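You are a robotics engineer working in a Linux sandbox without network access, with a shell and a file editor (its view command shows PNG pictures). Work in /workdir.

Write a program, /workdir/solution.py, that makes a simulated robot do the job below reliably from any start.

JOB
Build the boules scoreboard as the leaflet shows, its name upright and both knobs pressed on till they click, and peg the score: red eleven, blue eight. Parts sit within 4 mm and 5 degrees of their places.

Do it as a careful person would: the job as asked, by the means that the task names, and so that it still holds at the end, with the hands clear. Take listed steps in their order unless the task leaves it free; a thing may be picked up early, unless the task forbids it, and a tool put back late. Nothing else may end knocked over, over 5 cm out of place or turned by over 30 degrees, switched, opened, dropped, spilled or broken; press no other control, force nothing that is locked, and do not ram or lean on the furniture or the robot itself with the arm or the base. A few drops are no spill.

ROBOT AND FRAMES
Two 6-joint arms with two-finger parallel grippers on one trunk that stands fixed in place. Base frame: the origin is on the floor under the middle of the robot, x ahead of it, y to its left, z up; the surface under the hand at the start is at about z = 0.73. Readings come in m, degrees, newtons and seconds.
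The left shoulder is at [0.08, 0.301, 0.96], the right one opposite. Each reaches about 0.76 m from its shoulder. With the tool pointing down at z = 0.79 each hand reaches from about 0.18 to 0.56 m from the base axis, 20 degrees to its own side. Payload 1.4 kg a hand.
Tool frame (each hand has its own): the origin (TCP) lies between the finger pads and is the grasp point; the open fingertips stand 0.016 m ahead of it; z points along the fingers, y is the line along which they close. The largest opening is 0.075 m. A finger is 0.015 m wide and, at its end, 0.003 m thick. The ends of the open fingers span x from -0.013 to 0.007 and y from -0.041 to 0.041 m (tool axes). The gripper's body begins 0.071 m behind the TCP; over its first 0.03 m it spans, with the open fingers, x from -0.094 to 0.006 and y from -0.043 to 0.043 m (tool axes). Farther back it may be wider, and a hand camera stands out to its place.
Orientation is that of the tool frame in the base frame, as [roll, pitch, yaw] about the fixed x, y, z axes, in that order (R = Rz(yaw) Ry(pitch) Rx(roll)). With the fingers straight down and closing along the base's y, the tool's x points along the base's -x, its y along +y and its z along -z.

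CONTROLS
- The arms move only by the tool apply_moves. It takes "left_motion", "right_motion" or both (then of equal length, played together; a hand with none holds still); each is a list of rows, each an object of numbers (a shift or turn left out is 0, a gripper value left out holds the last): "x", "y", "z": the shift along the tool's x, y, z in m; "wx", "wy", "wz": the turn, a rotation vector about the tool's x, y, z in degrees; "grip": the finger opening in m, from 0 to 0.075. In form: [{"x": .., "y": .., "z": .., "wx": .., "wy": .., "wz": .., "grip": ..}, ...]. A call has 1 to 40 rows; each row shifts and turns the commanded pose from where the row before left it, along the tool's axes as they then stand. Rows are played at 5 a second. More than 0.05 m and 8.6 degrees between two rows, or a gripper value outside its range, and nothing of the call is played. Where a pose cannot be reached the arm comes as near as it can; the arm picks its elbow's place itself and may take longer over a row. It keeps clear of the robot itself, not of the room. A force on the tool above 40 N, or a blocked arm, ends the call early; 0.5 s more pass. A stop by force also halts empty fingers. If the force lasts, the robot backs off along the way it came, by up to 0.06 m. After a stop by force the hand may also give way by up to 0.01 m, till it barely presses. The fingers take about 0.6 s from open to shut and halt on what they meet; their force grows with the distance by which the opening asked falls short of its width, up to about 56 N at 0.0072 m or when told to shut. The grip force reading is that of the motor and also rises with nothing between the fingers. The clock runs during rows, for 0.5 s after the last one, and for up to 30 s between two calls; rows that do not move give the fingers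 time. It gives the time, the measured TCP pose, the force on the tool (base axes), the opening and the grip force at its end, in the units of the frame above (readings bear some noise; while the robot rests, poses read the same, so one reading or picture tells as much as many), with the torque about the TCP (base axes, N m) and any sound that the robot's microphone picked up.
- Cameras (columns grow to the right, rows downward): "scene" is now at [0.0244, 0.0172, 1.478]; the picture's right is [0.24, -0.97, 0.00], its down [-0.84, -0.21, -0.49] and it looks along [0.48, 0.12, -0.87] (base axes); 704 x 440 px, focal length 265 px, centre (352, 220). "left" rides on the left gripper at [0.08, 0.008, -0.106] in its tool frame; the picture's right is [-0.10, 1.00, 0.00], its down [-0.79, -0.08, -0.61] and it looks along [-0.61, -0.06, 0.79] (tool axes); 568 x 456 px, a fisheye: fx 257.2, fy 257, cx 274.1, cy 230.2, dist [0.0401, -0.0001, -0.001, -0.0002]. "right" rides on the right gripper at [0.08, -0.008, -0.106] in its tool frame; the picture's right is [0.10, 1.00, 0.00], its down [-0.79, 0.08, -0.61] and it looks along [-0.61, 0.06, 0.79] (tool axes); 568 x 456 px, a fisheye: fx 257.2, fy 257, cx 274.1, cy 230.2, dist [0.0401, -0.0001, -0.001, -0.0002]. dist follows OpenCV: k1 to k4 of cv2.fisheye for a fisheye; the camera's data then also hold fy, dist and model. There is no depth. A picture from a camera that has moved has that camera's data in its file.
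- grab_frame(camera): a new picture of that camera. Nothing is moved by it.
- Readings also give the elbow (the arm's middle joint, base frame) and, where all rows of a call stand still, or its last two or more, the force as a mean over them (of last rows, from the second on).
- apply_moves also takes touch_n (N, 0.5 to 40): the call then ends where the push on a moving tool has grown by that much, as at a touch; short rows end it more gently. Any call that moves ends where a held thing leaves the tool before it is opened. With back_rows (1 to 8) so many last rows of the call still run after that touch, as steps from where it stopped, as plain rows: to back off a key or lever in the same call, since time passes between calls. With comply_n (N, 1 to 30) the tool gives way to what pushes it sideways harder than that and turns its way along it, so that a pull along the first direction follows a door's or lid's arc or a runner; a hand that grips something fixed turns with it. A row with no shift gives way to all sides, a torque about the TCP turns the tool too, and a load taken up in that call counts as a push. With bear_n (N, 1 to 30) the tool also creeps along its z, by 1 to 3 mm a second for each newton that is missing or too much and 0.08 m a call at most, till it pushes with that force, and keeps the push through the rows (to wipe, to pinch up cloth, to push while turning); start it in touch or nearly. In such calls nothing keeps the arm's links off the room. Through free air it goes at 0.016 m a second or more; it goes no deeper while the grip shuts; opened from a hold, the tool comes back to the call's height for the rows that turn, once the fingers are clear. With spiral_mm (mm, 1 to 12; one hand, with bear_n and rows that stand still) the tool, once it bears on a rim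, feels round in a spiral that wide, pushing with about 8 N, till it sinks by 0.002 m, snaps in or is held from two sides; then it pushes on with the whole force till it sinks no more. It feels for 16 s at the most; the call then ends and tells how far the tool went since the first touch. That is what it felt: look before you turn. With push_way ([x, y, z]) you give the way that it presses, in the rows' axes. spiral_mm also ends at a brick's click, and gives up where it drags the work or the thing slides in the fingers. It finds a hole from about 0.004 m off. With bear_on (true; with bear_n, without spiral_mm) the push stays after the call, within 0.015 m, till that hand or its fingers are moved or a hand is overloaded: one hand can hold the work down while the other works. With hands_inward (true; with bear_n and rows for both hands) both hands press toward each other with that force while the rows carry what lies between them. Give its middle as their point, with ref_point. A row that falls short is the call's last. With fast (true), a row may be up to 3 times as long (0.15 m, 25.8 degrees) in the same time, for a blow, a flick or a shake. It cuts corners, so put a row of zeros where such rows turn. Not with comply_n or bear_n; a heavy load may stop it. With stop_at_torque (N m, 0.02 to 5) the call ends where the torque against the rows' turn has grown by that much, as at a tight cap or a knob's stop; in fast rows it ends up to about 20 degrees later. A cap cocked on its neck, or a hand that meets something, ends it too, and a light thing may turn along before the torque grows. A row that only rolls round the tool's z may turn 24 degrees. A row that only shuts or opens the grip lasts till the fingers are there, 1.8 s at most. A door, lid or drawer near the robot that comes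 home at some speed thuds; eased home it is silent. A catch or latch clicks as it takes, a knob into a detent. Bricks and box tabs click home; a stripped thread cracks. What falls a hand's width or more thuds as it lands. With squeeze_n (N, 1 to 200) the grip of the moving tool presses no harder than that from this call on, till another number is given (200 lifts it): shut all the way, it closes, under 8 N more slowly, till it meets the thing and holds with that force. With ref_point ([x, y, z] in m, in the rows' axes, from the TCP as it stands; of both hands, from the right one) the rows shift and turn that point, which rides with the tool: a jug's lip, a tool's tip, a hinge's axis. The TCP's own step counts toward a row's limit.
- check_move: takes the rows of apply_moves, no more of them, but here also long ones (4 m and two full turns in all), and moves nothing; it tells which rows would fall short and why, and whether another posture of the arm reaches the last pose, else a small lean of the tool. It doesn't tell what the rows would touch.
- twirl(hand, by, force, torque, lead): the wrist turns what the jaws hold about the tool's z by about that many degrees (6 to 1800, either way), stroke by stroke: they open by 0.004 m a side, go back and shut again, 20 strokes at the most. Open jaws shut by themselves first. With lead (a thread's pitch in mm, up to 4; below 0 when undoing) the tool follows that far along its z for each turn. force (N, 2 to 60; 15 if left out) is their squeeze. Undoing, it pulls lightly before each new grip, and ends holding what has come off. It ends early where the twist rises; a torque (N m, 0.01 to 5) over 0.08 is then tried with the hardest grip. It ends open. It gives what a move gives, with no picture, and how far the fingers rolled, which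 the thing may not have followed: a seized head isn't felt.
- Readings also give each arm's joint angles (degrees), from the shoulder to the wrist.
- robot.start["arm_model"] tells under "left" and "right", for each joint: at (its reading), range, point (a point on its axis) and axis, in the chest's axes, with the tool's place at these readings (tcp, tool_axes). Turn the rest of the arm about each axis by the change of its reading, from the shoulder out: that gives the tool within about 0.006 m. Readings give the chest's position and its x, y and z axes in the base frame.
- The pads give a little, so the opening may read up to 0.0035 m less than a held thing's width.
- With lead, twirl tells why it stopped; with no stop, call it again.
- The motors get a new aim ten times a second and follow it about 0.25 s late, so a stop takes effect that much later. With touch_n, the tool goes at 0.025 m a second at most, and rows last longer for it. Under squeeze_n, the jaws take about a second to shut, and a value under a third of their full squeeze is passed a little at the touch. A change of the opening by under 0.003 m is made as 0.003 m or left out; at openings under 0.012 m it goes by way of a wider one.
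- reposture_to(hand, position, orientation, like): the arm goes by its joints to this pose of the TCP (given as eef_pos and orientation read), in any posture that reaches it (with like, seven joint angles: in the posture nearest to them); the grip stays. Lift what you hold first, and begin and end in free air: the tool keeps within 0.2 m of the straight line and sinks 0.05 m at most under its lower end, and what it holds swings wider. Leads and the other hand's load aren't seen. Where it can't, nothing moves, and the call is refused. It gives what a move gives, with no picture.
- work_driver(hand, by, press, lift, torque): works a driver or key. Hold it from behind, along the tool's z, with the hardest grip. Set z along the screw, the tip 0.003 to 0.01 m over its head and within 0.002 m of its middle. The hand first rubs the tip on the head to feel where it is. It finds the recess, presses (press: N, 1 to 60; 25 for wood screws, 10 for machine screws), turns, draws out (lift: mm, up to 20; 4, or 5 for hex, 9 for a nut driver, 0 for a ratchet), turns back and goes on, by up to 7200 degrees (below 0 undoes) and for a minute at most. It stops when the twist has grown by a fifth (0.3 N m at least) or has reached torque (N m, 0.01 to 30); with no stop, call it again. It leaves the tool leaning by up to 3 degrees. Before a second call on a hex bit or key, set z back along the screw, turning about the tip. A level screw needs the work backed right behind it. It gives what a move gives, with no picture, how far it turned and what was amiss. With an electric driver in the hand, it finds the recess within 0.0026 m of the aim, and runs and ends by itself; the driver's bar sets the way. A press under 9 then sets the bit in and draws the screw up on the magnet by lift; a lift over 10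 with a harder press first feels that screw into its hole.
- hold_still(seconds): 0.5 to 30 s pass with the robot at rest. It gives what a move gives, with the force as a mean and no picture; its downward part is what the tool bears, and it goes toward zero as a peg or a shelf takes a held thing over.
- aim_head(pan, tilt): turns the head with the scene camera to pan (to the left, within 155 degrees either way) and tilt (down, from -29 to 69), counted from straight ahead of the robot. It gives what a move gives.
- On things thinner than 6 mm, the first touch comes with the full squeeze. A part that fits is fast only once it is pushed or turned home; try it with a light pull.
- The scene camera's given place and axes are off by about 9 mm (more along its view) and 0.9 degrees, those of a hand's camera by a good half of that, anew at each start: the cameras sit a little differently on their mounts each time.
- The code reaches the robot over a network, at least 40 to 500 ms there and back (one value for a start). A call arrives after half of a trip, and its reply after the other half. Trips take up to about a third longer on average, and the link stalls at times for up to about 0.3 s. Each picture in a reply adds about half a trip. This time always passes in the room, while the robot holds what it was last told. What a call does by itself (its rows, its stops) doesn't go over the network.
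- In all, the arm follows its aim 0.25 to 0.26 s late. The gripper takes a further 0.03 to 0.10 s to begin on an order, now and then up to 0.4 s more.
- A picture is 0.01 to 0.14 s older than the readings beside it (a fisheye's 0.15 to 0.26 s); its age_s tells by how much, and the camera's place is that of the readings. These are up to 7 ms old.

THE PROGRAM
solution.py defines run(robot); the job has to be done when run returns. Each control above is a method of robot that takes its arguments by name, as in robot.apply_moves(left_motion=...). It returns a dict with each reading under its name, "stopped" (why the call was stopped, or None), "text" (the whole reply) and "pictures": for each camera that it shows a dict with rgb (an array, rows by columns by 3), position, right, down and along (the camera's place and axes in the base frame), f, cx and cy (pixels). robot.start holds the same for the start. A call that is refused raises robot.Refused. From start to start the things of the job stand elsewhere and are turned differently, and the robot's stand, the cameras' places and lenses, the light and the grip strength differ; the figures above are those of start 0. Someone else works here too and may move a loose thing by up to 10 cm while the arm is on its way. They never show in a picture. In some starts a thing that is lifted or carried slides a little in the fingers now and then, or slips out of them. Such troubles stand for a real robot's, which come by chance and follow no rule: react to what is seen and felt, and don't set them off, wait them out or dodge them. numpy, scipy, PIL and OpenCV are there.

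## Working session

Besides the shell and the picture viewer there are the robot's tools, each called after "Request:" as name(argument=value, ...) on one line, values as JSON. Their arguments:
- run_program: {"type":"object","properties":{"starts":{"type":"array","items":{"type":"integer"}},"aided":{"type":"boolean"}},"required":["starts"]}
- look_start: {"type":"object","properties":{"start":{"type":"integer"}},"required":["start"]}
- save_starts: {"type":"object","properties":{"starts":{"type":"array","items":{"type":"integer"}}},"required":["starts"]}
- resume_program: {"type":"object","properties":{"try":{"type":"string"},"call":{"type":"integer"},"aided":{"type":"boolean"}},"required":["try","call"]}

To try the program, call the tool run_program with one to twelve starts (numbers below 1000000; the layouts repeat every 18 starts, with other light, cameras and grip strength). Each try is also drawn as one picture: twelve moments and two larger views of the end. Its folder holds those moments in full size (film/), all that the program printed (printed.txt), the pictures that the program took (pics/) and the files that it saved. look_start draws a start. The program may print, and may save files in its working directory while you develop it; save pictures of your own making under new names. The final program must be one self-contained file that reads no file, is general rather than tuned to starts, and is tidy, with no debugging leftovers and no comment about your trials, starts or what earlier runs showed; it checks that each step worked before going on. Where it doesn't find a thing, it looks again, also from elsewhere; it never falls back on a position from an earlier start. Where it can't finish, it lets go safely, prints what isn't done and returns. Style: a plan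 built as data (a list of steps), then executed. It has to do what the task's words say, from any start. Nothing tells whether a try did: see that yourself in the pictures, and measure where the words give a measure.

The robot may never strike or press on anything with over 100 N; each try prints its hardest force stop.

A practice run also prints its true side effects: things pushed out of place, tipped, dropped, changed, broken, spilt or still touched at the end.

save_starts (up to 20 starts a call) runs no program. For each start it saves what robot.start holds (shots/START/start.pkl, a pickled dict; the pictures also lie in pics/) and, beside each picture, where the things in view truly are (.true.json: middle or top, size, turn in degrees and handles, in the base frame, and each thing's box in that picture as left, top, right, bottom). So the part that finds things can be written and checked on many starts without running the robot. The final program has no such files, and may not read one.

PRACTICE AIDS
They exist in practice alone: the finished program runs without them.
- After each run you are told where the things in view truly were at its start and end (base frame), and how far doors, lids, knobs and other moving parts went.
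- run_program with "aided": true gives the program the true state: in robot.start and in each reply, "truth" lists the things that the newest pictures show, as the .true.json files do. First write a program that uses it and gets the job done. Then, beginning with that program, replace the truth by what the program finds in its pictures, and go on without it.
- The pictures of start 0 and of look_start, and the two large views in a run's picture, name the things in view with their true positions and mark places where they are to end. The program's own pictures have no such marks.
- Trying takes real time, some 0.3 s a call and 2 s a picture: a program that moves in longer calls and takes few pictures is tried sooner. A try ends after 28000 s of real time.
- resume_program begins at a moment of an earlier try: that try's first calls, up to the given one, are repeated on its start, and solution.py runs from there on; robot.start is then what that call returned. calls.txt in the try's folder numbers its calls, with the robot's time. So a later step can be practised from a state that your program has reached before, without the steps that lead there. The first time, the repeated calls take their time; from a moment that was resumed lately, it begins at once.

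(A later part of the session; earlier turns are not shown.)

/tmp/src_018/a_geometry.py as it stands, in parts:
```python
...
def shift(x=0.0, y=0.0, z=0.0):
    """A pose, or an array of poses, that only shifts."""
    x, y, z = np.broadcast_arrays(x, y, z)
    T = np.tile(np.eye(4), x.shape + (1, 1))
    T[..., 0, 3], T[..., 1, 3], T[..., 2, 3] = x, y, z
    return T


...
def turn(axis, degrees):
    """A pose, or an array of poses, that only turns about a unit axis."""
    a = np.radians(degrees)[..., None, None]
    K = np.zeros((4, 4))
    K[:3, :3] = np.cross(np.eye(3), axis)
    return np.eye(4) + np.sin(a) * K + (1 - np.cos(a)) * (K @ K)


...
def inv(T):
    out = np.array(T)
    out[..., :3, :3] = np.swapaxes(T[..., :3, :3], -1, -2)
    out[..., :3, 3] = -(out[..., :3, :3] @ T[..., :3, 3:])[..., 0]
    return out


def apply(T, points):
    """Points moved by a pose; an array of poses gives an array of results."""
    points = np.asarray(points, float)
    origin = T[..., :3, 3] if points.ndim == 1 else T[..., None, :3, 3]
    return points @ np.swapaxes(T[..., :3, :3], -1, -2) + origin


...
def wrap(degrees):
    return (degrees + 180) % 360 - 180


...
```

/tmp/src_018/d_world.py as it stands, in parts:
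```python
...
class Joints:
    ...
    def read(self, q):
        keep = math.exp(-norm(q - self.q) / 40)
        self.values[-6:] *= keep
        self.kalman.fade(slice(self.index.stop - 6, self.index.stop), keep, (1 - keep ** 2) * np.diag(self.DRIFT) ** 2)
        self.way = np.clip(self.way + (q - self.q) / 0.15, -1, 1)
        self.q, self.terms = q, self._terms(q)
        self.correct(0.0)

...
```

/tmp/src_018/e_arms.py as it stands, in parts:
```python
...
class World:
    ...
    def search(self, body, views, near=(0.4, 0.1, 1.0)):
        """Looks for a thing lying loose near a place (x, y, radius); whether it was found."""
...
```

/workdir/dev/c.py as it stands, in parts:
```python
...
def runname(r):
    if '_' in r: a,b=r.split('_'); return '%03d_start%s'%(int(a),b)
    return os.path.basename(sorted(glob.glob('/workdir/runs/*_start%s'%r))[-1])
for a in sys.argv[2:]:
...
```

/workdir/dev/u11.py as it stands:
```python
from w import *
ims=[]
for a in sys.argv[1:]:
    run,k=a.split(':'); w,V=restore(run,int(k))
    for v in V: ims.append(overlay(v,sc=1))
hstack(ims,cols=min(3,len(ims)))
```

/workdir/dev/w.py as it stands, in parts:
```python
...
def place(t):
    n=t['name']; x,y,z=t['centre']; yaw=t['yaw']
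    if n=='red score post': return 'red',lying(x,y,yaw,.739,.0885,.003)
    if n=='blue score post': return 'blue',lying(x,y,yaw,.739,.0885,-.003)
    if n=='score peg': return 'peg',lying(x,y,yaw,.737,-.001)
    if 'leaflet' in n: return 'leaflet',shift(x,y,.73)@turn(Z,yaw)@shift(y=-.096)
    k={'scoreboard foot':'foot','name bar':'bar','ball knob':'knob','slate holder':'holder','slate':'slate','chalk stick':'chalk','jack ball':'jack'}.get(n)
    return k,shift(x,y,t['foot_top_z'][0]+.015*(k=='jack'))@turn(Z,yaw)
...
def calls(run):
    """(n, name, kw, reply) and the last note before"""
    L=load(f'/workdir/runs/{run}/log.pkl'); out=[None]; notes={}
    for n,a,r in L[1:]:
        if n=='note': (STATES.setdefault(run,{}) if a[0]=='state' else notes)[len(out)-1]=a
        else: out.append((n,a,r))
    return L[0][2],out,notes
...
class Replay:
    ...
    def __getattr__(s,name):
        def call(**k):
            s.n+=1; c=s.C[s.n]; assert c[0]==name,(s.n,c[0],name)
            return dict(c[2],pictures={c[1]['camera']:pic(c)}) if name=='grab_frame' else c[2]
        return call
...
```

```bash
cd /workdir; W=170 dev/f 58 205 345 slat,rpos,bpos,foot | grep -v "^[0-9]* \(observe\|release\)" | head -130
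```

```text
205 gl [-1.3 0.8 1.1] deg 0.3 tip [1 -1.6 0.3] rot [-0.2 -0.1 -0.2]
206 stir 2.5N r0 tip [0.2 -1.5 -0.2] rot [-0.1 0 -0.2]
207 relax tip [0.3 -1.4 -0.1] rot [-0.2 -0.1 -0.1]
208 fingers 61.4 -> 61.4 force 0
209 gl [0.3 0 -1.2] deg 0.3
209 verify blue post
212 look left,right foot 84/59 rpos 83/80 bpos 76/80 slat 84 blue post off [0.31 -0.65 0.
212 take slate right grip [2 0 155] z[-0.77 0 -0.64]
214 fingers 22.0 -> 22.4 force 0
217 look right foot 75 rpos 81 bpos 85 slat 91
218 se1 [0.3 0.3 -0.9] deg 0.17
220 look right foot 73 rpos 77 bpos 84 slat 90
221 se1 [0.2 0.5 -1.8] deg 0.14
222 gl [-0.3 0.5 0.7] deg 0.2
223 fingers 0.0 -> 5.8 force 59
224 gl [-1.1 -0.7 -1.5] deg 0.1
226 look right foot 75 rpos 83 bpos 83 slat 91 slate off [-2.38 217.3 8.3] rot [0.14 -0.04 64.32]
226 insert slate short 20 strength 15
232 look left,right foot 68 rpos 88/85 bpos 82 slat 83/92 slate off [1.24 -1.07 183.75] rot [0.18 -0.42 -0.15]
233 se1 [-1.6 1.1 -1.9] deg 0.27
236 look left,right foot 67 rpos 88/87 bpos 81 slat 76/94 slate off [1.77 -2.38 172.94] rot [-0.22 -0.26 0.13]
237 se1 [0.1 0.8 -0.4] deg 0.04
238 gl [0.9 -0.2 -0.9] deg 0.2 tip [-0.8 1 162.1] rot [0.2 0 -0]
238 enter slate short 20 strength 15
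239 stir 1.0N r2 tip [4.1 3.3 157.7] rot [0.5 -0.9 0.1]
240 gl [-0.7 0 -0.2] deg 0.2 tip [1 0.1 142.9] rot [0.1 -0.1 0.1]
241 gl [1.1 -0.6 -1] deg 0.3 tip [-0.1 1.7 121.8] rot [0.2 -0.2 -0.1]
242 gl [-1.1 0.4 -0.5] deg 0.4 tip [1.7 -0.5 101.3] rot [0.1 -0.3 0.2]
243 gl [0.1 -1.3 -0.1] deg 0.3 tip [1.1 1.7 81.2] rot [0.2 -0.2 -0.2]
244 gl [-1.3 0.1 2.2] deg 0.4 tip [1.6 -0.8 63.4] rot [0 -0.2 0.4]
245 gl [0.1 -1.7 4.4] deg 0.2 tip [1.2 1.5 47.8] rot [0 -0.2 -0]
246 gl [-1.7 -1.4 5.2] deg 0.1 tip [2.1 0.1 33] rot [-0.1 0 0.1]
247 gl [-1.2 -2.5 11] deg 0.2 tip [1.7 1.5 28] rot [0 0.2 -0]
248 gl [-1.5 -2.3 10.5] deg 0.2 tip [1.8 1.1 27.5] rot [-0.1 0.2 -0]
249 stir 1.5N r1 tip [2.3 -0.2 27.2] rot [-0.2 -0.3 0.3]
250 stir 2.0N r1 tip [2 0.8 26.2] rot [0 -0.2 0.2]
253 look left,right foot 68/85 rpos 86 bpos 89/82 slat 79 slate off [2.71 0.56 24.33] rot [0.39 -0.19 0.01]
254 stir 2.5N r1 tip [3 0.7 22.8] rot [-0.1 -0.3 0.2]
255 fingers 21.8 -> 21.8 force 0
256 gl [1.3 -0.3 -1.2] deg 0.3
256 verify slate
259 look left,right foot 64/86 rpos 86/50 bpos 87/83 slat 40/66 slate off [0.33 1.12 5.35] rot [-0.97 0.66 -3.44]
263 look left,right foot 77/83 rpos 79/56 bpos 78/82 slat 25/62 slate off [0.27 1.44 5.5] rot [-0.73 0.93 -3.63]
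263 spot slate True
267 look left,right foot 82/88 rpos 78/78 bpos 77/92 slat 68/57 slate off [2.62 1.2 23.02] rot [0 -0.31 -0.34]
267 ! insert Trouble("the slate isn't home")
267 take slate right grip [10 0 155] z[0.82 0 -0.57]
269 fingers 22.0 -> 21.8 force 0
272 look right foot 90 rpos 67 bpos 75 slat 84 slate off [2.63 1.21 23.03] rot [0 -0.3 -0.33]
273 se1 [-2 0.9 -2.9] deg 0.45
275 look right foot 90 rpos 78 bpos 82 slat 71 slate off [2.65 1.21 23.01] rot [0 -0.32 -0.35]
276 se1 [-0.6 -0.1 0.1] deg 0.25
277 gl [-0.2 -1.3 0.6] deg 0.3
278 gl [0.3 -1.1 -0.1] deg 0.1
279 fingers 0.0 -> 5.8 force 59
281 look right foot 89 bpos 82 slate off [2.83 1.4 22.83] rot [0.08 -0.27 -0.31]
281 insert slate short 20 strength 13
281 enter slate short 20 strength 13
282 fingers 21.8 -> 21.8 force 0
283 gl [2.7 1 -0.3] deg 0.4
283 verify slate
286 look left,right foot 88 rpos 81 bpos 82 slate off [0 -0.05 0.01] rot [0 0 -0.07]
286 spot slate True
290 look left,right foot 65/89 rpos 79/79 bpos 83/82 slat 53/54 slate off [3.18 -1.41 39.58] rot [-1.14 -0.5 -0.17]
294 look left,right foot 71/84 rpos 80/70 bpos 86/92 slat 45/28 slate off [3.05 -1.35 39.48] rot [-1.05 -0.46 -0.3]
294 spot slate True
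294 ! insert Trouble("the slate isn't home")
294 take slate right grip [-14 0 155] z[0.77 0 -0.64]
296 fingers 22.0 -> 21.8 force 0
299 look right foot 84 rpos 63 bpos 85 slat 67 slate off [2.87 1.22 20.61] rot [-1.41 -1.87 -0.23]
300 se1 [-1.5 1.5 -0.8] deg 0.34
302 look right foot 79 rpos 49 bpos 72 slat 73 slate off [2.99 5.25 20.58] rot [-0.02 -1.71 -0.68]
303 se1 [-0.3 -0.8 -1.1] deg 0.33
304 gl [1.4 0.7 2.4] deg 0.3
305 gl [-0.1 0.9 0.7] deg 0.4
306 fingers 0.0 -> 5.8 force 59
308 look right foot 77 bpos 81 slate off [2.76 2.17 20.33] rot [0.01 -1.72 -1.93]
308 insert slate short 20 strength 15
308 enter slate short 20 strength 15
309 fingers 21.8 -> 21.8 force 0
310 gl [1.1 0.7 -0.1] deg 0.2
310 verify slate
313 look left,right foot 87 rpos 63 bpos 88 slate off [-0.01 -0.02 0.01] rot [-0.01 0 0.03]
313 spot slate True
317 look left,right foot 68/85 rpos 85/85 bpos 77/88 slat 26/67 slate off [-0.17 1.24 41.82] rot [-0.25 -0.08 1.48]
317 spot slate True
321 look left,right foot 81/82 rpos 87/74 bpos 79/89 slat 66/17 slate off [2.36 1.66 22.13] rot [3.6 0.62 0.13]
321 ! insert Trouble("the slate isn't home")
321 take slate right grip [-10 0 155] z[-0.82 0 -0.57]
323 fingers 22.0 -> 21.8 force 0
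326 look right foot 84 bpos 81 slat 25 slate off [2.35 1.69 22.13] rot [3.61 0.62 0.14]
326 lose slate tumbled=False
326 ! take Trouble("the slate isn't where it was")
326 find
333 search foot False
333 look left,right,scene foot 14/43/31 rpos 30/5/19 bpos 11/7/16
333 spot slate False
333 spot slate False
333 search slate True [577.98 783.02]
333 lose slate tumbled=False
340 look left,right,scene foot 74 rpos 49 bpos 69
340 search slate False
```

```bash
cd /workdir/dev; cat > tt.py <<'E'
"""tt.py run from to name... : truth of things in the foot's frame at each picture (only when changed)"""
from w import *
run=sys.argv[1]; run=run if '_' in run else os.path.basename(sorted(glob.glob('/workdir/runs/*_start%s'%run))[-1])
st,C,N=calls(run); last={}; F=None
for k in range(1,min(int(sys.argv[3])+1,len(C))):
    if C[k][0]!='grab_frame': continue
    th=C[k][2].get('truth') or []; th=th['things'] if isinstance(th,dict) else th
    for t in th:
        if t['name']=='scoreboard foot': F=shift(*t['centre'][:2],.73)@turn(Z,t['yaw']); fy=t['yaw']
    if k<int(sys.argv[2]): continue
    out=[]
    for t in th:
        if any(n in t['name'] for n in sys.argv[4:]):
            s=(tuple(t['centre']),t['yaw'])
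            if s not in last.setdefault(t['name'],[])[-(2 if t['name'] in('ball knob','score peg') else 1):]:
                last[t['name']].append(s); p=np.array(t['centre']) if t['name']=='scoreboard foot' else apply(inv(F),t['centre'])
                out.append('%s %s y%.0f'%(t['name'].replace('score ',''),' '.join('%.0f'%v for v in p*1e3),t['yaw'] if t['name']=='scoreboard foot' else wrap(t['yaw']-fy)))
    if out: print(k,' | '.join(out))
E
python tt.py 58 200 345 foot post slate | cut -c1-200; python u11.py 018_start58:267
```

```text
200 scoreboard foot 375 128 745 y-150 | red post -62 22 116 y0 | blue post 60 22 143 y0 | slate -1 238 86 y63 | slate holder 23 287 13 y63
211 scoreboard foot 374 130 745 y-150 | red post -62 23 116 y0 | blue post 61 22 116 y0
226 slate 1 240 114 y63 | slate holder 24 288 13 y64
231 slate 0 21 289 y-1
235 slate 2 19 279 y-1
252 red post -66 23 117 y0 | blue post 67 22 117 y0 | slate 3 23 132 y-1
253 slate 3 23 131 y-1
258 slate 2 23 131 y0
281 red post -67 22 117 y0 | blue post 66 23 117 y0 | slate 2 24 131 y0
285 slate 3 23 130 y0
308 red post -66 23 117 y0 | blue post 67 24 118 y0 | slate 3 25 130 y0
331 scoreboard foot 377 125 756 y-150 | red post -67 49 119 y1 | blue post 67 50 118 y-1 | slate -2 55 125 y-2
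338 scoreboard foot 374 129 745 y-150 | red post -68 22 118 y0 | blue post 66 21 118 y0 | slate -2 23 123 y-4
```

View /workdir/pics/a.png

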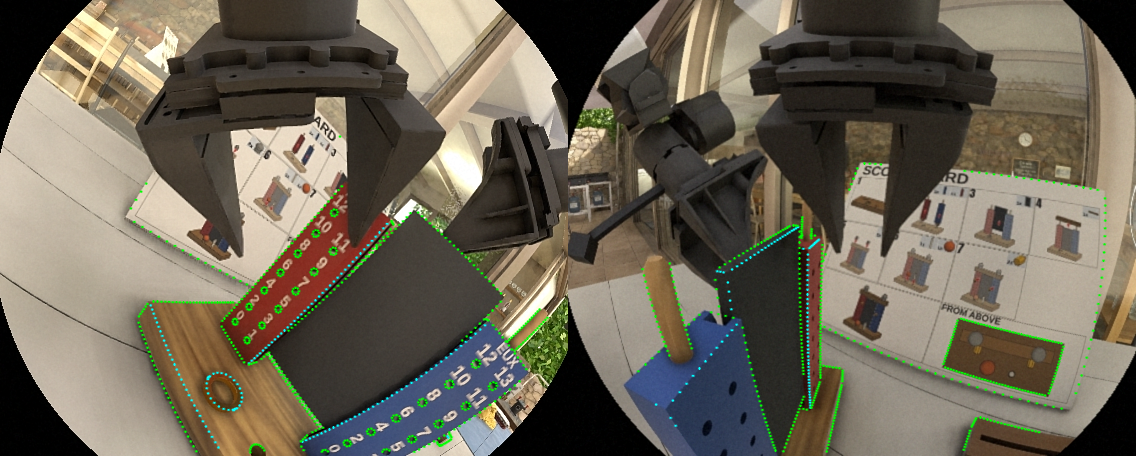

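```bash
cd /workdir; W=150 dev/f 60 142 215 slat,rpos,bpos | grep -v "^[0-9]* \(observe\|release\|fingers\)" | head -52; cd dev; python tt.py 60 130 260 foot post slate | cut -c1-200
```

```text
142 look right rpos 57 bpos 83 slat 77
142 insert slate short 30 strength 13
149 look left,right rpos 82/62 bpos 80 slat 85/90 slate off [-9.65 -3.32 189.39] rot [-0.72
150 se1 [-2.3 1.2 -0.2] deg 0.16
153 look left,right rpos 81/66 bpos 78 slat 79/95 slate off [2.22 -2.41 174.79] rot [0.18 -
154 se1 [0.1 0.4 -2] deg 0.28
155 gl [-0.1 -0.5 0.8] deg 0.2 tip [0.4 0 163.8] rot [-0.1 0 0.1]
155 enter slate short 30 strength 14
156 stir 1.0N r2 tip [6.2 1 158.7] rot [0.3 -1.3 0.2]
157 gl [-0.4 -0.4 4.3] deg 0.1 tip [0.9 0 150.5] rot [0 -0.1 0]
158 gl [-0.7 0.6 0.7] deg 0.2 tip [0.3 -0.7 131.2] rot [0.1 0 0.1]
159 gl [-0.1 -0.2 2.4] deg 0.4 tip [0.3 -0.1 113.6] rot [-0.1 0 -0.4]
160 gl [-0.2 -0.3 2.9] deg 0.3 tip [0.1 0 96.5] rot [-0.1 0.1 -0.3]
161 gl [-0.2 -0.3 5.2] deg 0.3 tip [0.1 -0.2 81.8] rot [-0.1 0.1 -0.2]
162 gl [-0.2 -0.2 3.8] deg 0.3 tip [0.3 -0.2 65.6] rot [-0.1 0 -0.2]
163 gl [-0.3 -0.4 6.2] deg 0.3 tip [0.5 -0.2 51.8] rot [-0.1 0 -0.3]
164 gl [-0.5 -0.3 7.3] deg 0.2 tip [0.6 -0.4 39.1] rot [-0.2 0 -0.1]
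165 gl [-0.9 -0.5 7.4] deg 0.2 tip [1.1 -0.5 34.4] rot [-0.2 0 -0.2]
166 gl [-0.9 -0.5 7.3] deg 0.2 tip [1 -0.5 34.3] rot [-0.2 0 -0.1]
167 stir 1.5N r1 tip [1.4 0 31.3] rot [0 -0.3 -0.4]
169 gl [0.4 1.2 -0.7] deg 0.3
169 verify slate
172 look left,right rpos 87/60 bpos 73/74 slat 0 slate off [-0.49 2.64 1.77] rot [-0.21 -2.38 4.
172 spot slate True
176 look left,right rpos 80/72 bpos 72/76 slat 79/61 slate off [2.56 -1.14 24.6] rot [-0.56 0.02 0.68]
180 look left,right rpos 77/66 bpos 78/93 slat 72/77 slate off [3.24 -1.04 23.33] rot [-0.33 -1.29 -1.64]
180 ! insert Trouble("the slate isn't home")
180 take slate right grip [9 0 154] z[0.87 0 -0.5]
185 look right rpos 73 bpos 84 slat 52 slate off [3.23 -1.09 23.29] rot [-0.35 -1.28 -1.64]
186 se1 [-2.8 0.4 1.8] deg 0.29
188 look right rpos 63 bpos 90 slat 53 slate off [3.35 -1.03 23.3] rot [-0.4 -1.21 -1.62]
189 se1 [-0.1 0.5 -0.7] deg 0.13
190 gl [-1.4 -1.7 -1.5] deg 0.5
191 gl [-0.7 0 -0.4] deg 0.2
194 look right rpos 93 bpos 71 slate off [3.1 -0.46 23.36] rot [-0.29 -0.95 0.37]
194 insert slate short 30 strength 12
194 enter slate short 30 strength 12
196 gl [1 0.5 -1] deg 0.3
196 verify slate
199 look left,right rpos 40 bpos 75 slate off [-0.26 1.16 1.29] rot [0.28 -0.55 0.37]
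199 spot slate False
203 look left,right rpos 73/44 bpos 80/75 slat 94 slate off [0.42 0.86 -0.13] rot [0.31 0.32 0.9]
203 take name bar left grip [5 0 18] z[-0.64 0 -0.77]
210 look left
211 se1 [0.8 2.9 -0.6] deg 0.41
213 look left
131 scoreboard foot 409 134 745 y-148 | red post -62 22 116 y-1 | blue post 63 21 116 y0 | slate 57 293 86 y41 | slate holder 98 329 13 y41
142 slate 59 292 111 y41 | slate holder 99 328 13 y41
148 slate -4 19 294 y1
152 slate 2 19 280 y1
171 red post -65 22 117 y0 | blue post 66 21 117 y0 | slate 4 21 132 y1
194 red post -63 23 117 y0 | blue post 66 20 117 y0 | slate 3 22 131 y-2
198 red post -62 22 116 y0 | blue post 63 21 116 y-1 | slate 2 22 106 y0
244 red post -62 22 116 y-1
```

```bash
cd /workdir; W=150 dev/f 65 215 345 slat,rpos,bpos,foot | grep -v "^[0-9]* \(observe\|release\|fingers\|se[0-9]\)" | head -80; cd dev; python tt.py 65 200 400 foot post slate | cut -c1-200
```

```text
218 gl [-1 -2.8 0.5] deg 0.3
219 gl [-0.2 0.9 0.6] deg 0.4
221 gl [1.5 0.3 -2.8] deg 0.4
223 look right foot 73 rpos 82 bpos 82 slat 76
223 set_down right
223 put right
226 look right foot 71 rpos 75 bpos 91 slat 79
228 gl [-0.7 -0.9 3.7] deg 0.2
229 gl [0.3 0.2 -0.3] deg 0.1
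230 relax
232 gl [-1.1 0.9 -6.2] deg 0.9
234 look right foot 74 rpos 73 bpos 85 slat 82
234 take slate right grip [3 0 154] z[-0.97 0 -0.26]
238 look right foot 74 rpos 76 bpos 87 slat 89
241 look right foot 70 rpos 75 bpos 81 slat 84
244 gl [-1.3 -0.7 3.3] deg 0.3
245 gl [1.1 0 0.3] deg 0.3
247 REPLY stopped in row 6 (right hand): the held thing left the tool; the commanded pose is now the measured one ['stopped in row 6 (right hand): the
247 ! glide Trouble('stopped in row 6 (right hand): the held thing left the tool; the commanded pose is now the measured one')
247 ! take Trouble('stopped in row 6 (right hand): the held thing left the tool; the commanded pose is now the measured one')
247 lose slate
247 find
254 look left,right,scene foot 57/61 bpos 49
254 spot slate False
254 search slate False
260 look left,right,scene foot 56/79/63 rpos 53 bpos 82/49 s
260 spot slate True
260 take slate right grip [-3 0 154] z[0.97 0 -0.26]
266 look right foot 73 rpos 77 bpos 86 slat 65
269 look right foot 72 rpos 74 bpos 81 slat 86
271 gl [-1 -0.3 0] deg 0.3
273 gl [-0.5 0.1 -2] deg 0.1
275 look right foot 72 rpos 74 bpos 82 slat 70
275 insert slate short 45 strength 10
281 look left,right foot 62 rpos 87 bpos 86 slat 67/94 slate off [12.25 -0.
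285 look left,right foot 67 rpos 85 bpos 80 slat 83/88 slate off [-0.44 -1.
287 gl [0.2 0.2 1.1] deg 0.1 tip [0 0.1 164] rot [0.1 -0.1 0]
287 enter slate short 45 strength 9
288 stir 1.0N r2 tip [6.2 0.9 150.1] rot [0.3 -2 0]
289 gl [1 -0.1 5] deg 0.3 tip [-0.7 0.6 135.1] rot [-0.1 0 -0.3]
290 gl [0 -0.5 5.5] deg 0.3 tip [-0.2 0.1 120.6] rot [-0.1 0.2 0]
291 gl [0.3 -1 3.9] deg 0.3 tip [0.3 1.1 104.5] rot [0.1 0.1 -0.3]
292 gl [0 -0.3 3.8] deg 0.1 tip [0.4 0.2 88.3] rot [0 -0.1 -0.1]
293 gl [-0.7 -0.6 2.8] deg 0.1 tip [1.1 -0.1 71.1] rot [0 -0.1 -0.1]
294 gl [-0.5 -1.1 5.7] deg 0.2 tip [1.6 0.4 56.8] rot [0 -0.2 -0.1]
295 gl [-0.2 -1.2 5.7] deg 0.3 tip [1.8 0.7 47.7] rot [0 -0.3 -0.2]
297 gl [2.6 -1.2 -1.4] deg 0.4
297 verify slate
300 look left,right foot 62 rpos 75 bpos 78/77 slat 0 slate off [-0.91 0.8 1.79]
300 spot slate True
304 look left,right foot 66 rpos 82 bpos 73/81 slat 69 slate off [2.19 -1.45 20.76] rot [-0.9 -1.18 0.2]
308 look left,right foot 66/55 rpos 83/84 bpos 73/84 slat 65/72 slate off [2.16 -1.06 20.7] rot [-0.97 -1.22 -0.39]
308 ! insert Trouble("the slate isn't home")
308 take slate left grip [-10 0 148] z[-0.77 0 -0.64]
314 look left foot 88 rpos 67 bpos 88 slat 25 slate off [2.15 -1.07 20.7] rot [-1 -1.21 -0.16]
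314 lose slate tumbled=False
314 ! take Trouble("the slate isn't where it was")
314 find
321 search foot False
321 look left,right,scene foot 7/7/16 rpos 10/8/11 bpos 5/7/2
321 spot slate False
321 search slate True [309.79 706.01]
321 lose slate tumbled=False
322 REPLY stopped in row 7 (left hand): the held thing left the tool; the commanded pose is now the measured one ['stopped in row 7 (left hand): the h
322 ! observe Trouble('stopped in row 7 (left hand): the held thing left the tool; the commanded pose is now the measured one')
322 ! find Trouble('stopped in row 7 (left hand): the held thing left the tool; the commanded pose is now the measured one')
322 find
330 search foot False
330 search name bar True [535.82 684.05]
330 look left,right,scene foot 2 rpos 1 bpos 0
330 search slate True [380.79 -415.3]
330 lose slate tumbled=False
337 search foot False
337 look left,right,scene foot 1 rpos 2 bpos 0
337 search slate False
339 REPLY None ['heard: thud, thud, thud']
344 search foot False
344 search name bar False
344 look left,right,scene foot 1 rpos 1 bpos 0
344 search slate True [450.89 -415.1]
205 scoreboard foot 426 277 745 y-129 | red post -62 21 116 y0 | blue post 62 22 116 y0 | slate 166 303 86 y28 | slate holder 215 329 13 y28
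223 slate 166 304 111 y27
226 slate 176 304 128 y28
234 slate 169 303 94 y27 | slate holder 216 328 13 y28
252 slate 167 302 94 y28 | slate holder 215 327 13 y28
275 slate 168 302 120 y27 | slate holder 216 326 13 y28
280 slate 4 19 296 y1
284 slate -1 17 280 y1
299 red post -67 21 117 y0 | blue post 66 21 117 y0 | slate 1 21 129 y1
319 scoreboard foot 395 295 751 y-147 | red post -72 7 125 y-1 | blue post 64 3 124 y0 | slate -2 2 132 y-4
328 scoreboard foot 475 585 783 y-107 | red post -62 -106 39 y0 | blue post 59 -104 43 y-2 | slate -0 -89 24 y1
342 scoreboard foot 340 663 776 y-88 | red post -59 -95 -1 y1 | blue post 223 -602 -707 y-110 | slate 72 -469 -727 y-51
349 red post -59 -95 -2 y1
```

```bash
cd /workdir; for r in runs/01[678]_start*; do python - "$r" <<'E'
import sys,re
L=open(sys.argv[1]+'/trace.txt').read().splitlines()
for i,l in enumerate(L):
    if 'enter slate' in l:
        g=[m for m in L[:i] if 'take slate' in m][-1]
        t=lambda m:re.sub(r'\s+',' ',re.search(r'tip (\[.*?\])',m).group(1)) if 'tip' in m else '-'
        st=[t(m) for m in L[i+1:i+4] if 'stir' in m]
        j=next(k for k in range(i,len(L)) if 'release' in L[k] or '! insert' in L[k]); last=[m for m in L[i:j] if 'tip' in m]
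        print(sys.argv[1][5:],re.sub(r'\s+',' ',g[g.index('take slate')+11:]),re.search(r'short \d+',l).group(0),t(L[i-1]),'->',' '.join(st),'end',t(last[-1]) if last else '')
        break
E
done | cut -c1-190
```

```text
016_start18 left grip [ 10. 0. 155.] z[ 0.71 0. -0.71] short 0 [ 0.7 1. 162.9] -> [ -2.1 0.4 159.6] end [1.2 0.6 0.5]
016_start19 left grip [ 22. 0. 155.] z[ 0.77 0. -0.64] short 0 [ -1.1 -0.5 164.3] -> [ 0.9 -3.7 163.5] [ 1.2 -2.9 162.7] [ -1.2 -2.7 163.5] end [ 1.9 -1.3 -4. ]
016_start21 left grip [ 27. 0. 154.] z[-0.94 0. -0.34] short 0 [ 1.5 -0.1 159.8] ->  end [ 0. -1.4 170.1]
016_start22 left grip [ -2. 0. 155.] z[ 0.82 0. -0.57] short 20 [ 1.1 3.4 165.1] -> [ -3.8 -3.8 161.6] end [ 0.2 0.6 17.5]
016_start25 right grip [ 27. 0. 154.] z[-0.98 0. -0.17] short 10 [ 0.4 0.8 165.7] -> [ 1.7 -1.4 164.2] [ 1.8 -2.9 160.9] end [ 1.3 0.9 176.9]
016_start26 right grip [ 2. 0. 155.] z[-0.57 0. -0.82] short 0 [ -0.8 -0.3 163.3] -> [ 4.3 -0.2 157.6] end [-1.2 -0.5 -1.4]
016_start29 right grip [ 27. 0. 147.] z[-0.98 0. -0.17] short 10 [ 1.1 -0.7 149. ] ->  end [ 0.8 0.5 170.6]
016_start33 right grip [-14. 0. 155.] z[ 0.82 0. -0.57] short 20 [ -1.2 2.1 160.7] ->  end [-1.9 0.2 21. ]
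016_start35 right grip [ 10. 0. 148.] z[ 0.64 0. -0.77] short 10 [ -0.1 0.7 161.9] ->  end [-1.1 -0. 9.9]
017_start36 left grip [ -2. 0. 148.] z[ 0.64 0. -0.77] short 20 [ -0.3 1.9 164.5] -> [ -2.1 -2.3 159.8] end [ 1.3 0.7 17.9]
017_start38 right grip [ 3. 0. 148.] z[-0.87 0. -0.5 ] short 30 [ 0.8 0.4 162.3] -> [ 6.2 -2. 153. ] end [-0.6 0.9 30.1]
017_start39 left grip [ 15. 0. 154.] z[-0.97 0. -0.26] short 45 [ 1.5 3.9 164.6] -> [ 1.4 0.6 162.9] [ 0.4 -0.6 162.6] [ 1.5 -0.6 164.4] end [ 1.6 1.7 45. ]
017_start40 right grip [ -2. 0. 155.] z[ 0.77 0. -0.64] short 20 [ -0.1 0.6 161.9] ->  end [ 0.5 1. 19.5]
017_start41 left grip [-10. 0. 149.] z[-0.5 0. -0.87] short 0 [ 0.3 0. 161.7] ->  end [-1.7 1.1 -0.4]
017_start42 right grip [ -2. 0. 148.] z[ 0.77 0. -0.64] short 20 [ 0.6 0.8 162.7] -> [ 6.1 -1. 153.9] end [-0.8 0.3 18.8]
017_start43 right grip [ 3. 0. 154.] z[-0.91 0. -0.42] short 30 [ -1.4 2.8 166. ] -> [ 5. -1.2 156.5] end [-1.5 1.6 31.1]
017_start45 right grip [ -2. 0. 155.] z[ 0.77 0. -0.64] short 20 [ -1.1 0.6 160.9] ->  end [-1.5 1. 19. ]
017_start47 right grip [ -2. 0. 148.] z[ 0.71 0. -0.71] short 10 [ -0.8 -0.3 162.5] -> [ 2.6 -1.5 160.1] end [-1.2 1.7 12.6]
017_start48 left grip [-22. 0. 148.] z[-0.71 0. -0.71] short 10 [ 0.2 1.3 164.9] -> [ -6. -1.2 160. ] end [ 0.3 -1. 11. ]
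017_start50 left grip [-10. 0. 148.] z[-0.57 0. -0.82] short 0 [ 1.9 0.9 164.9] -> [ -0.4 -0.4 163.6] [ -0.6 -1. 161.9] end [0. 0. 0.1]
017_start51 right grip [ 3. 0. 154.] z[-0.87 0. -0.5 ] short 30 [ -0.8 -0.2 171. ] -> [ 3.7 1.1 165.6] [ 3. 0.8 160. ] end [-1.9 -0.8 30.3]
018_start37 left grip [ 10. 0. 148.] z[ 0.57 0. -0.82] short 0 [ -1.2 0.6 164.4] -> [ 0.4 0.5 165.4] [ 4.6 -1.4 159.9] end [1.1 0.1 0.3]
018_start44 right grip [-10. 0. 148.] z[-0.57 0. -0.82] short 0 [ 0.7 -0.1 163.4] -> [ 1. 0.2 160.2] end [ 2.3 0.6 -1.2]
018_start46 left grip [ 10. 0. 148.] z[ 0.82 0. -0.57] short 20 [ -0.1 -0.2 163.4] -> [ -1.6 -1.1 161.8] end [ 0.6 1.2 22.2]
018_start49 left grip [ -2. 0. 148.] z[ 0.71 0. -0.71] short 20 [ 2.5 1.7 165.1] -> [ -2.2 -2.1 157.8] end [ 2.1 1.4 17.6]
018_start52 right grip [ -2. 0. 155.] z[ 0.82 0. -0.57] short 20 [ 0.7 -0.8 157.8] ->  end [-0.2 -0.8 20. ]
018_start53 right grip [-10. 0. 148.] z[-0.64 0. -0.77] short 10 [ 0.9 0.1 162.2] -> [ 3.5 -1.4 157.6] end [-1.1 -0.1 11.7]
018_start56 left grip [ -2. 0. 155.] z[ 0.71 0. -0.71] short 10 [ -0.3 0.8 161.9] ->  end [-0.7 0.5 8.7]
018_start58 right grip [ 2. 0. 155.] z[-0.77 0. -0.64] short 20 [ -0.8 1. 162.1] -> [ 4.1 3.3 157.7] end [ 3. 0.7 22.8]
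018_start59 left grip [ 10. 0. 148.] z[ 0.57 0. -0.82] short 0 [ 0.8 -1. 163.1] -> [ -3.2 -2.9 160.7] end [-1.9 1.9 -0.5]
018_start60 right grip [ 2. 0. 148.] z[-0.77 0. -0.64] short 30 [ 0.4 -0. 163.8] -> [ 6.2 1. 158.7] end [ 1.4 0. 31.3]
018_start63 right grip [ -2. 0. 155.] z[ 0.77 0. -0.64] short 20 [ 0.9 0.6 159.8] ->  end [-1. -0.4 16.5]
018_start65 right grip [ -3. 0. 154.] z[ 0.97 0. -0.26] short 45 [ 0. 0.1 164. ] -> [ 6.2 0.9 150.1] end [ 1.8 0.7 47.7]
```

```bash
cd /workdir; a=$(grep -n "take chalk" runs/018_start53/trace.txt | head -1 | awk -F: '{print $2}' | awk '{print $1}'); W=150 dev/f 53 $a $((a+150)) chal | grep -v "^[0-9]* \(observe\|release\)" | head -120; cd dev; python tt.py 53 $a 760 chalk | cut -c1-200
```

```text
361 look left,right chal 78
361 take chalk left grip [0 -3 46] z[0 0.87 -0.5]
363 fingers 28.0 -> 28.1 force 0
366 look left chal 57
368 se2 [1.5 0.5 -0.2] deg 0.08
370 look left chal 56
371 se1 [-0.2 -0.8 0.9] deg 0.20
372 gl [1 1.3 1.3] deg 0.2
373 gl [1.8 0.6 0.7] deg 0.3
374 gl [1 0.4 0.3] deg 0.1
375 fingers 0.0 -> 11.0 force 33
376 gl [-1.2 0.3 -3.6] deg 0.5
378 look left chal 51
378 insert chalk short 0 strength 11
384 look left,right chal 92/38
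386 se2 [0.1 -0.4 -1.3] deg 0.12
389 look left,right chal 88/68
390 se1 [0.6 0.6 -2.1] deg 0.36
391 gl [-0.5 -0.4 2.3] deg 0.3 tip [0.5 -0.1 18.3] rot [0.1 0.2 -0.2]
391 enter chalk short 0 strength 11
392 stir 1.0N r2 tip [-0.1 -1.5 17.2] rot [-0.3 0.4 -0.2]
393 stir 1.0N r2 tip [-1.5 -1.4 16.5] rot [-0.3 0.6 0.3]
394 stir 1.5N r3 tip [-0.6 -1.5 15.6] rot [-0.5 0.4 0]
397 look left,right chal 74/63
398 stir 2.0N r4 tip [-0.6 -2.3 19.7] rot [-0.5 0.4 0.3]
399 stir 1.0N r2 tip [1.1 -2.1 17.8] rot [-0.8 0.2 -0.1]
400 stir 1.0N r2 tip [0.7 -2.4 17] rot [-0.7 0.3 -0.1]
403 look left,right chal 77/68
404 stir 1.5N r3 tip [0.5 -1.9 19.8] rot [-0.6 0.4 -0]
405 stir 1.0N r2 tip [0.3 -1.3 18.8] rot [-0.2 0.3 -0.3]
406 stir 1.0N r2 tip [0 -1.7 18.6] rot [-0.4 0.2 -0]
409 look left,right chal 73/53
410 stir 1.5N r3 tip [-0.7 -2.1 20.7] rot [-0.4 0.3 0.2]
411 stir 2.0N r4 tip [-0.8 -4.1 16.2] rot [-0.9 0.3 0.2]
412 stir 1.0N r2 tip [-0.5 -2.9 15.3] rot [-0.5 0.3 0.2]
415 look left,right chal 70/57
415 withdraw chalk short 0 strength 11
416 gl [-2.8 4.7 -4] deg 1.6 tip [-3.1 -5.4 23.5] rot [-1.3 0.9 0.2]
420 look left,right chal 66/41 chalk off [-0.43 -1 23.62]
420 se0 [-0.7 0.9 -4.4] deg 0.78
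423 look left,right chal 65/42 chalk off [-0.84 -1.11 23.
426 se3 [-0.5 1 -3] deg 0.35
427 gl [-0.4 0.6 -0.6] deg 0.3 tip [-0.3 -0.8 15.4] rot [-0.3 0 0.1]
427 enter chalk short 0 strength 11
428 stir 1.0N r2 tip [0.2 -0.4 15.7] rot [0.1 -0.1 -0.1]
429 stir 1.5N r3 tip [-0.2 -0.5 15.3] rot [-0.2 0 0]
430 stir 2.0N r4 tip [-0.8 -1.1 15] rot [-0.1 0.3 -0]
433 look left,right chal 71/50 chalk off [-3.04 -4.22 15.08
434 stir 2.5N r5 tip [-1 -1.9 14.4] rot [0 0.2 0]
434 withdraw chalk short 0 strength 11
435 gl [-0.6 1 -1.7] deg 0.3 tip [-0.7 -1.1 24.7] rot [-0.3 0.2 0.1]
440 look left,right chal 73/57
443 se3 [-0.5 3.6 -3.1] deg 0.82
446 look left,right chal 78/66
449 se3 [-1.6 2.7 -3] deg 0.70
450 gl [0.3 0.9 5.3] deg 0.5 tip [-0.8 0 21.3] rot [0.5 -0.2 0.1]
450 enter chalk short 0 strength 11
451 stir 1.0N r2 tip [-0.6 0 23.2] rot [-0.1 -0.1 -0.1]
452 stir 1.5N r3 tip [-0.8 0.3 24] rot [-0.1 0 -0]
453 stir 2.0N r4 tip [4.9 1 26.2] rot [0.2 -1 -0.5]
456 look left,right chal 75/89 chalk
457 stir 2.5N r5 tip [11.3 -2.7 18.5] rot [-0.4 -1.2 -2.3]
457 withdraw chalk short 0 strength 10
458 gl [1.8 -9.1 14.3] deg 3.8 tip [19.3 5.7 45] rot [2.7 -2.5 -4]
458 ! insert Trouble("the chalk won't go in")
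460 look left chal 79 chalk off [25.09 10.14 44.92] rot [1.57 -2.38 -5.54]
460 set_down left
460 put left
465 look left chal 90
467 se2 [-1.8 -1.2 0.4] deg 0.43
468 gl [0.9 -0.4 0.4] deg 0.1 tip [-278.7 -32.8 -2.2] rot [-59.4 -4.7 36.3]
469 relax tip [-278.9 -31.5 -0.8] rot [-59.3 -4.6 36.3]
470 fingers 27.0 -> 27.0 force 0
471 gl [0.8 0.1 0] deg 0.1
473 look left chal 82
473 take chalk left grip [0 -11 42] z[0 0.94 0.34]
474 fingers 28.0 -> 27.0 force 0
477 look left chal 77
478 se1 [-1.1 -2.3 0.5] deg 0.59
480 look left chal 76
483 se3 [0 -0.8 -0.7] deg 0.15
484 gl [0.8 0.3 1.4] deg 0.1
485 gl [3.6 -1 2.6] deg 0.8
486 gl [-0.9 0.4 -1] deg 0.1
487 gl [0.8 -0.3 -0.7] deg 0.1
488 fingers 0.0 -> 10.7 force 30
489 gl [-1.7 -0.1 -2.4] deg 0.4 tip [-279.3 -31.8 26.3] rot [-91.5 -7.7 31.4]
491 look left chal 82
491 put left
495 look left chal 44 chalk off [-87.49 -132 29.39] rot [-1.53 91.04 2.64]
497 se2 [-0.1 -0.6 -2.2] deg 0.17
498 gl [0.7 -0.2 5.8] deg 0.3 tip [-91.3 -131.6 2.4] rot [-59.8 74 -55.4]
499 gl [0.6 -0.6 3.1] deg 0.3 tip [-90.9 -131.5 -0.3] rot [-59.6 74.1 -55.5]
500 relax tip [-90.8 -131.4 -0.1] rot [-59.6 74 -55.5]
501 relax tip [-91 -131.3 0] rot [-59.6 74 -55.4]
502 fingers 26.7 -> 26.7 force 0
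503 gl [-0.1 0.6 -3.5] deg 0.4
505 look left chal 75
505 take chalk right grip [0 -10 50] z[0 0.77 -0.64]
508 fingers 28.0 -> 27.8 force 0
361 chalk stick 205 169 36 y20
378 chalk stick 205 168 63 y20
383 chalk stick 29 -21 83 y15
388 chalk stick 24 -28 64 y15
396 chalk stick 25 -27 52 y15
402 chalk stick 25 -27 46 y15
408 chalk stick 24 -27 44 y15
414 chalk stick 26 -27 37 y16
419 chalk stick 25 -27 45 y15
432 chalk stick 25 -27 37 y16
439 chalk stick 25 -25 46 y15
445 chalk stick 25 -25 50 y16
455 chalk stick 34 -23 56 y14
460 chalk stick 48 -18 82 y11
465 chalk stick -259 -38 51 y44
473 chalk stick -268 -29 6 y26
491 chalk stick -267 -33 35 y25
495 chalk stick -33 -155 34 y-84
505 chalk stick -36 -154 6 y-85
559 chalk stick -35 -153 31 y-85
564 chalk stick 26 -11 80 y16
569 chalk stick 30 -9 71 y16
581 chalk stick 29 -9 56 y16
587 chalk stick 28 -8 56 y16
```

```bash
cd /workdir; wc -l src/*.py; ls runs | tail -40; cat dev/build.sh; cat /tmp/ed.py
```

```text
   222 src/a_geometry.py
   294 src/b_shapes.py
   121 src/c_picture.py
   263 src/d_world.py
   385 src/e_arms.py
   228 src/f_paths.py
   278 src/g_grips.py
   508 src/h_job.py
    65 src/i_plan.py
  2364 total
015_start26
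015_start28
015_start29
015_start31
015_start33
015_start35
016_start18
016_start19
016_start21
016_start22
016_start23
016_start25
016_start26
016_start29
016_start33
016_start35
017_start36
017_start38
017_start39
017_start40
017_start41
017_start42
017_start43
017_start45
017_start47
017_start48
017_start50
017_start51
018_start37
018_start44
018_start46
018_start49
018_start52
018_start53
018_start56
018_start58
018_start59
018_start60
018_start63
018_start65
#!/bin/bash
cd /workdir
if [ -n "$1" ]; then cat src/[a-z]_*.py dev/trace.py dev/$1.py > solution.py; else cat src/[a-z]_*.py > solution.py; fi
python -c "import solution" && rm -rf __pycache__
def sub(f,a,b,n=1):
    f='/workdir/src/'+[g for g in __import__('os').listdir('/workdir/src') if g.startswith(f+'_')][0]
    s=open(f).read(); assert s.count(a)>=1,(f,a); assert n!=1 or s.count(a)==1,('many',a); open(f,'w').write(s.replace(a,b))
def cut(f,a,z,b):
    """replaces from a up to (not including) z"""
    f='/workdir/src/'+[g for g in __import__('os').listdir('/workdir/src') if g.startswith(f+'_')][0]
    s=open(f).read(); assert s.count(a)==1,(f,a,s.count(a)); i=s.index(a); j=s.index(z,i+1) if z else len(s); open(f,'w').write(s[:i]+b+s[j:])
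```

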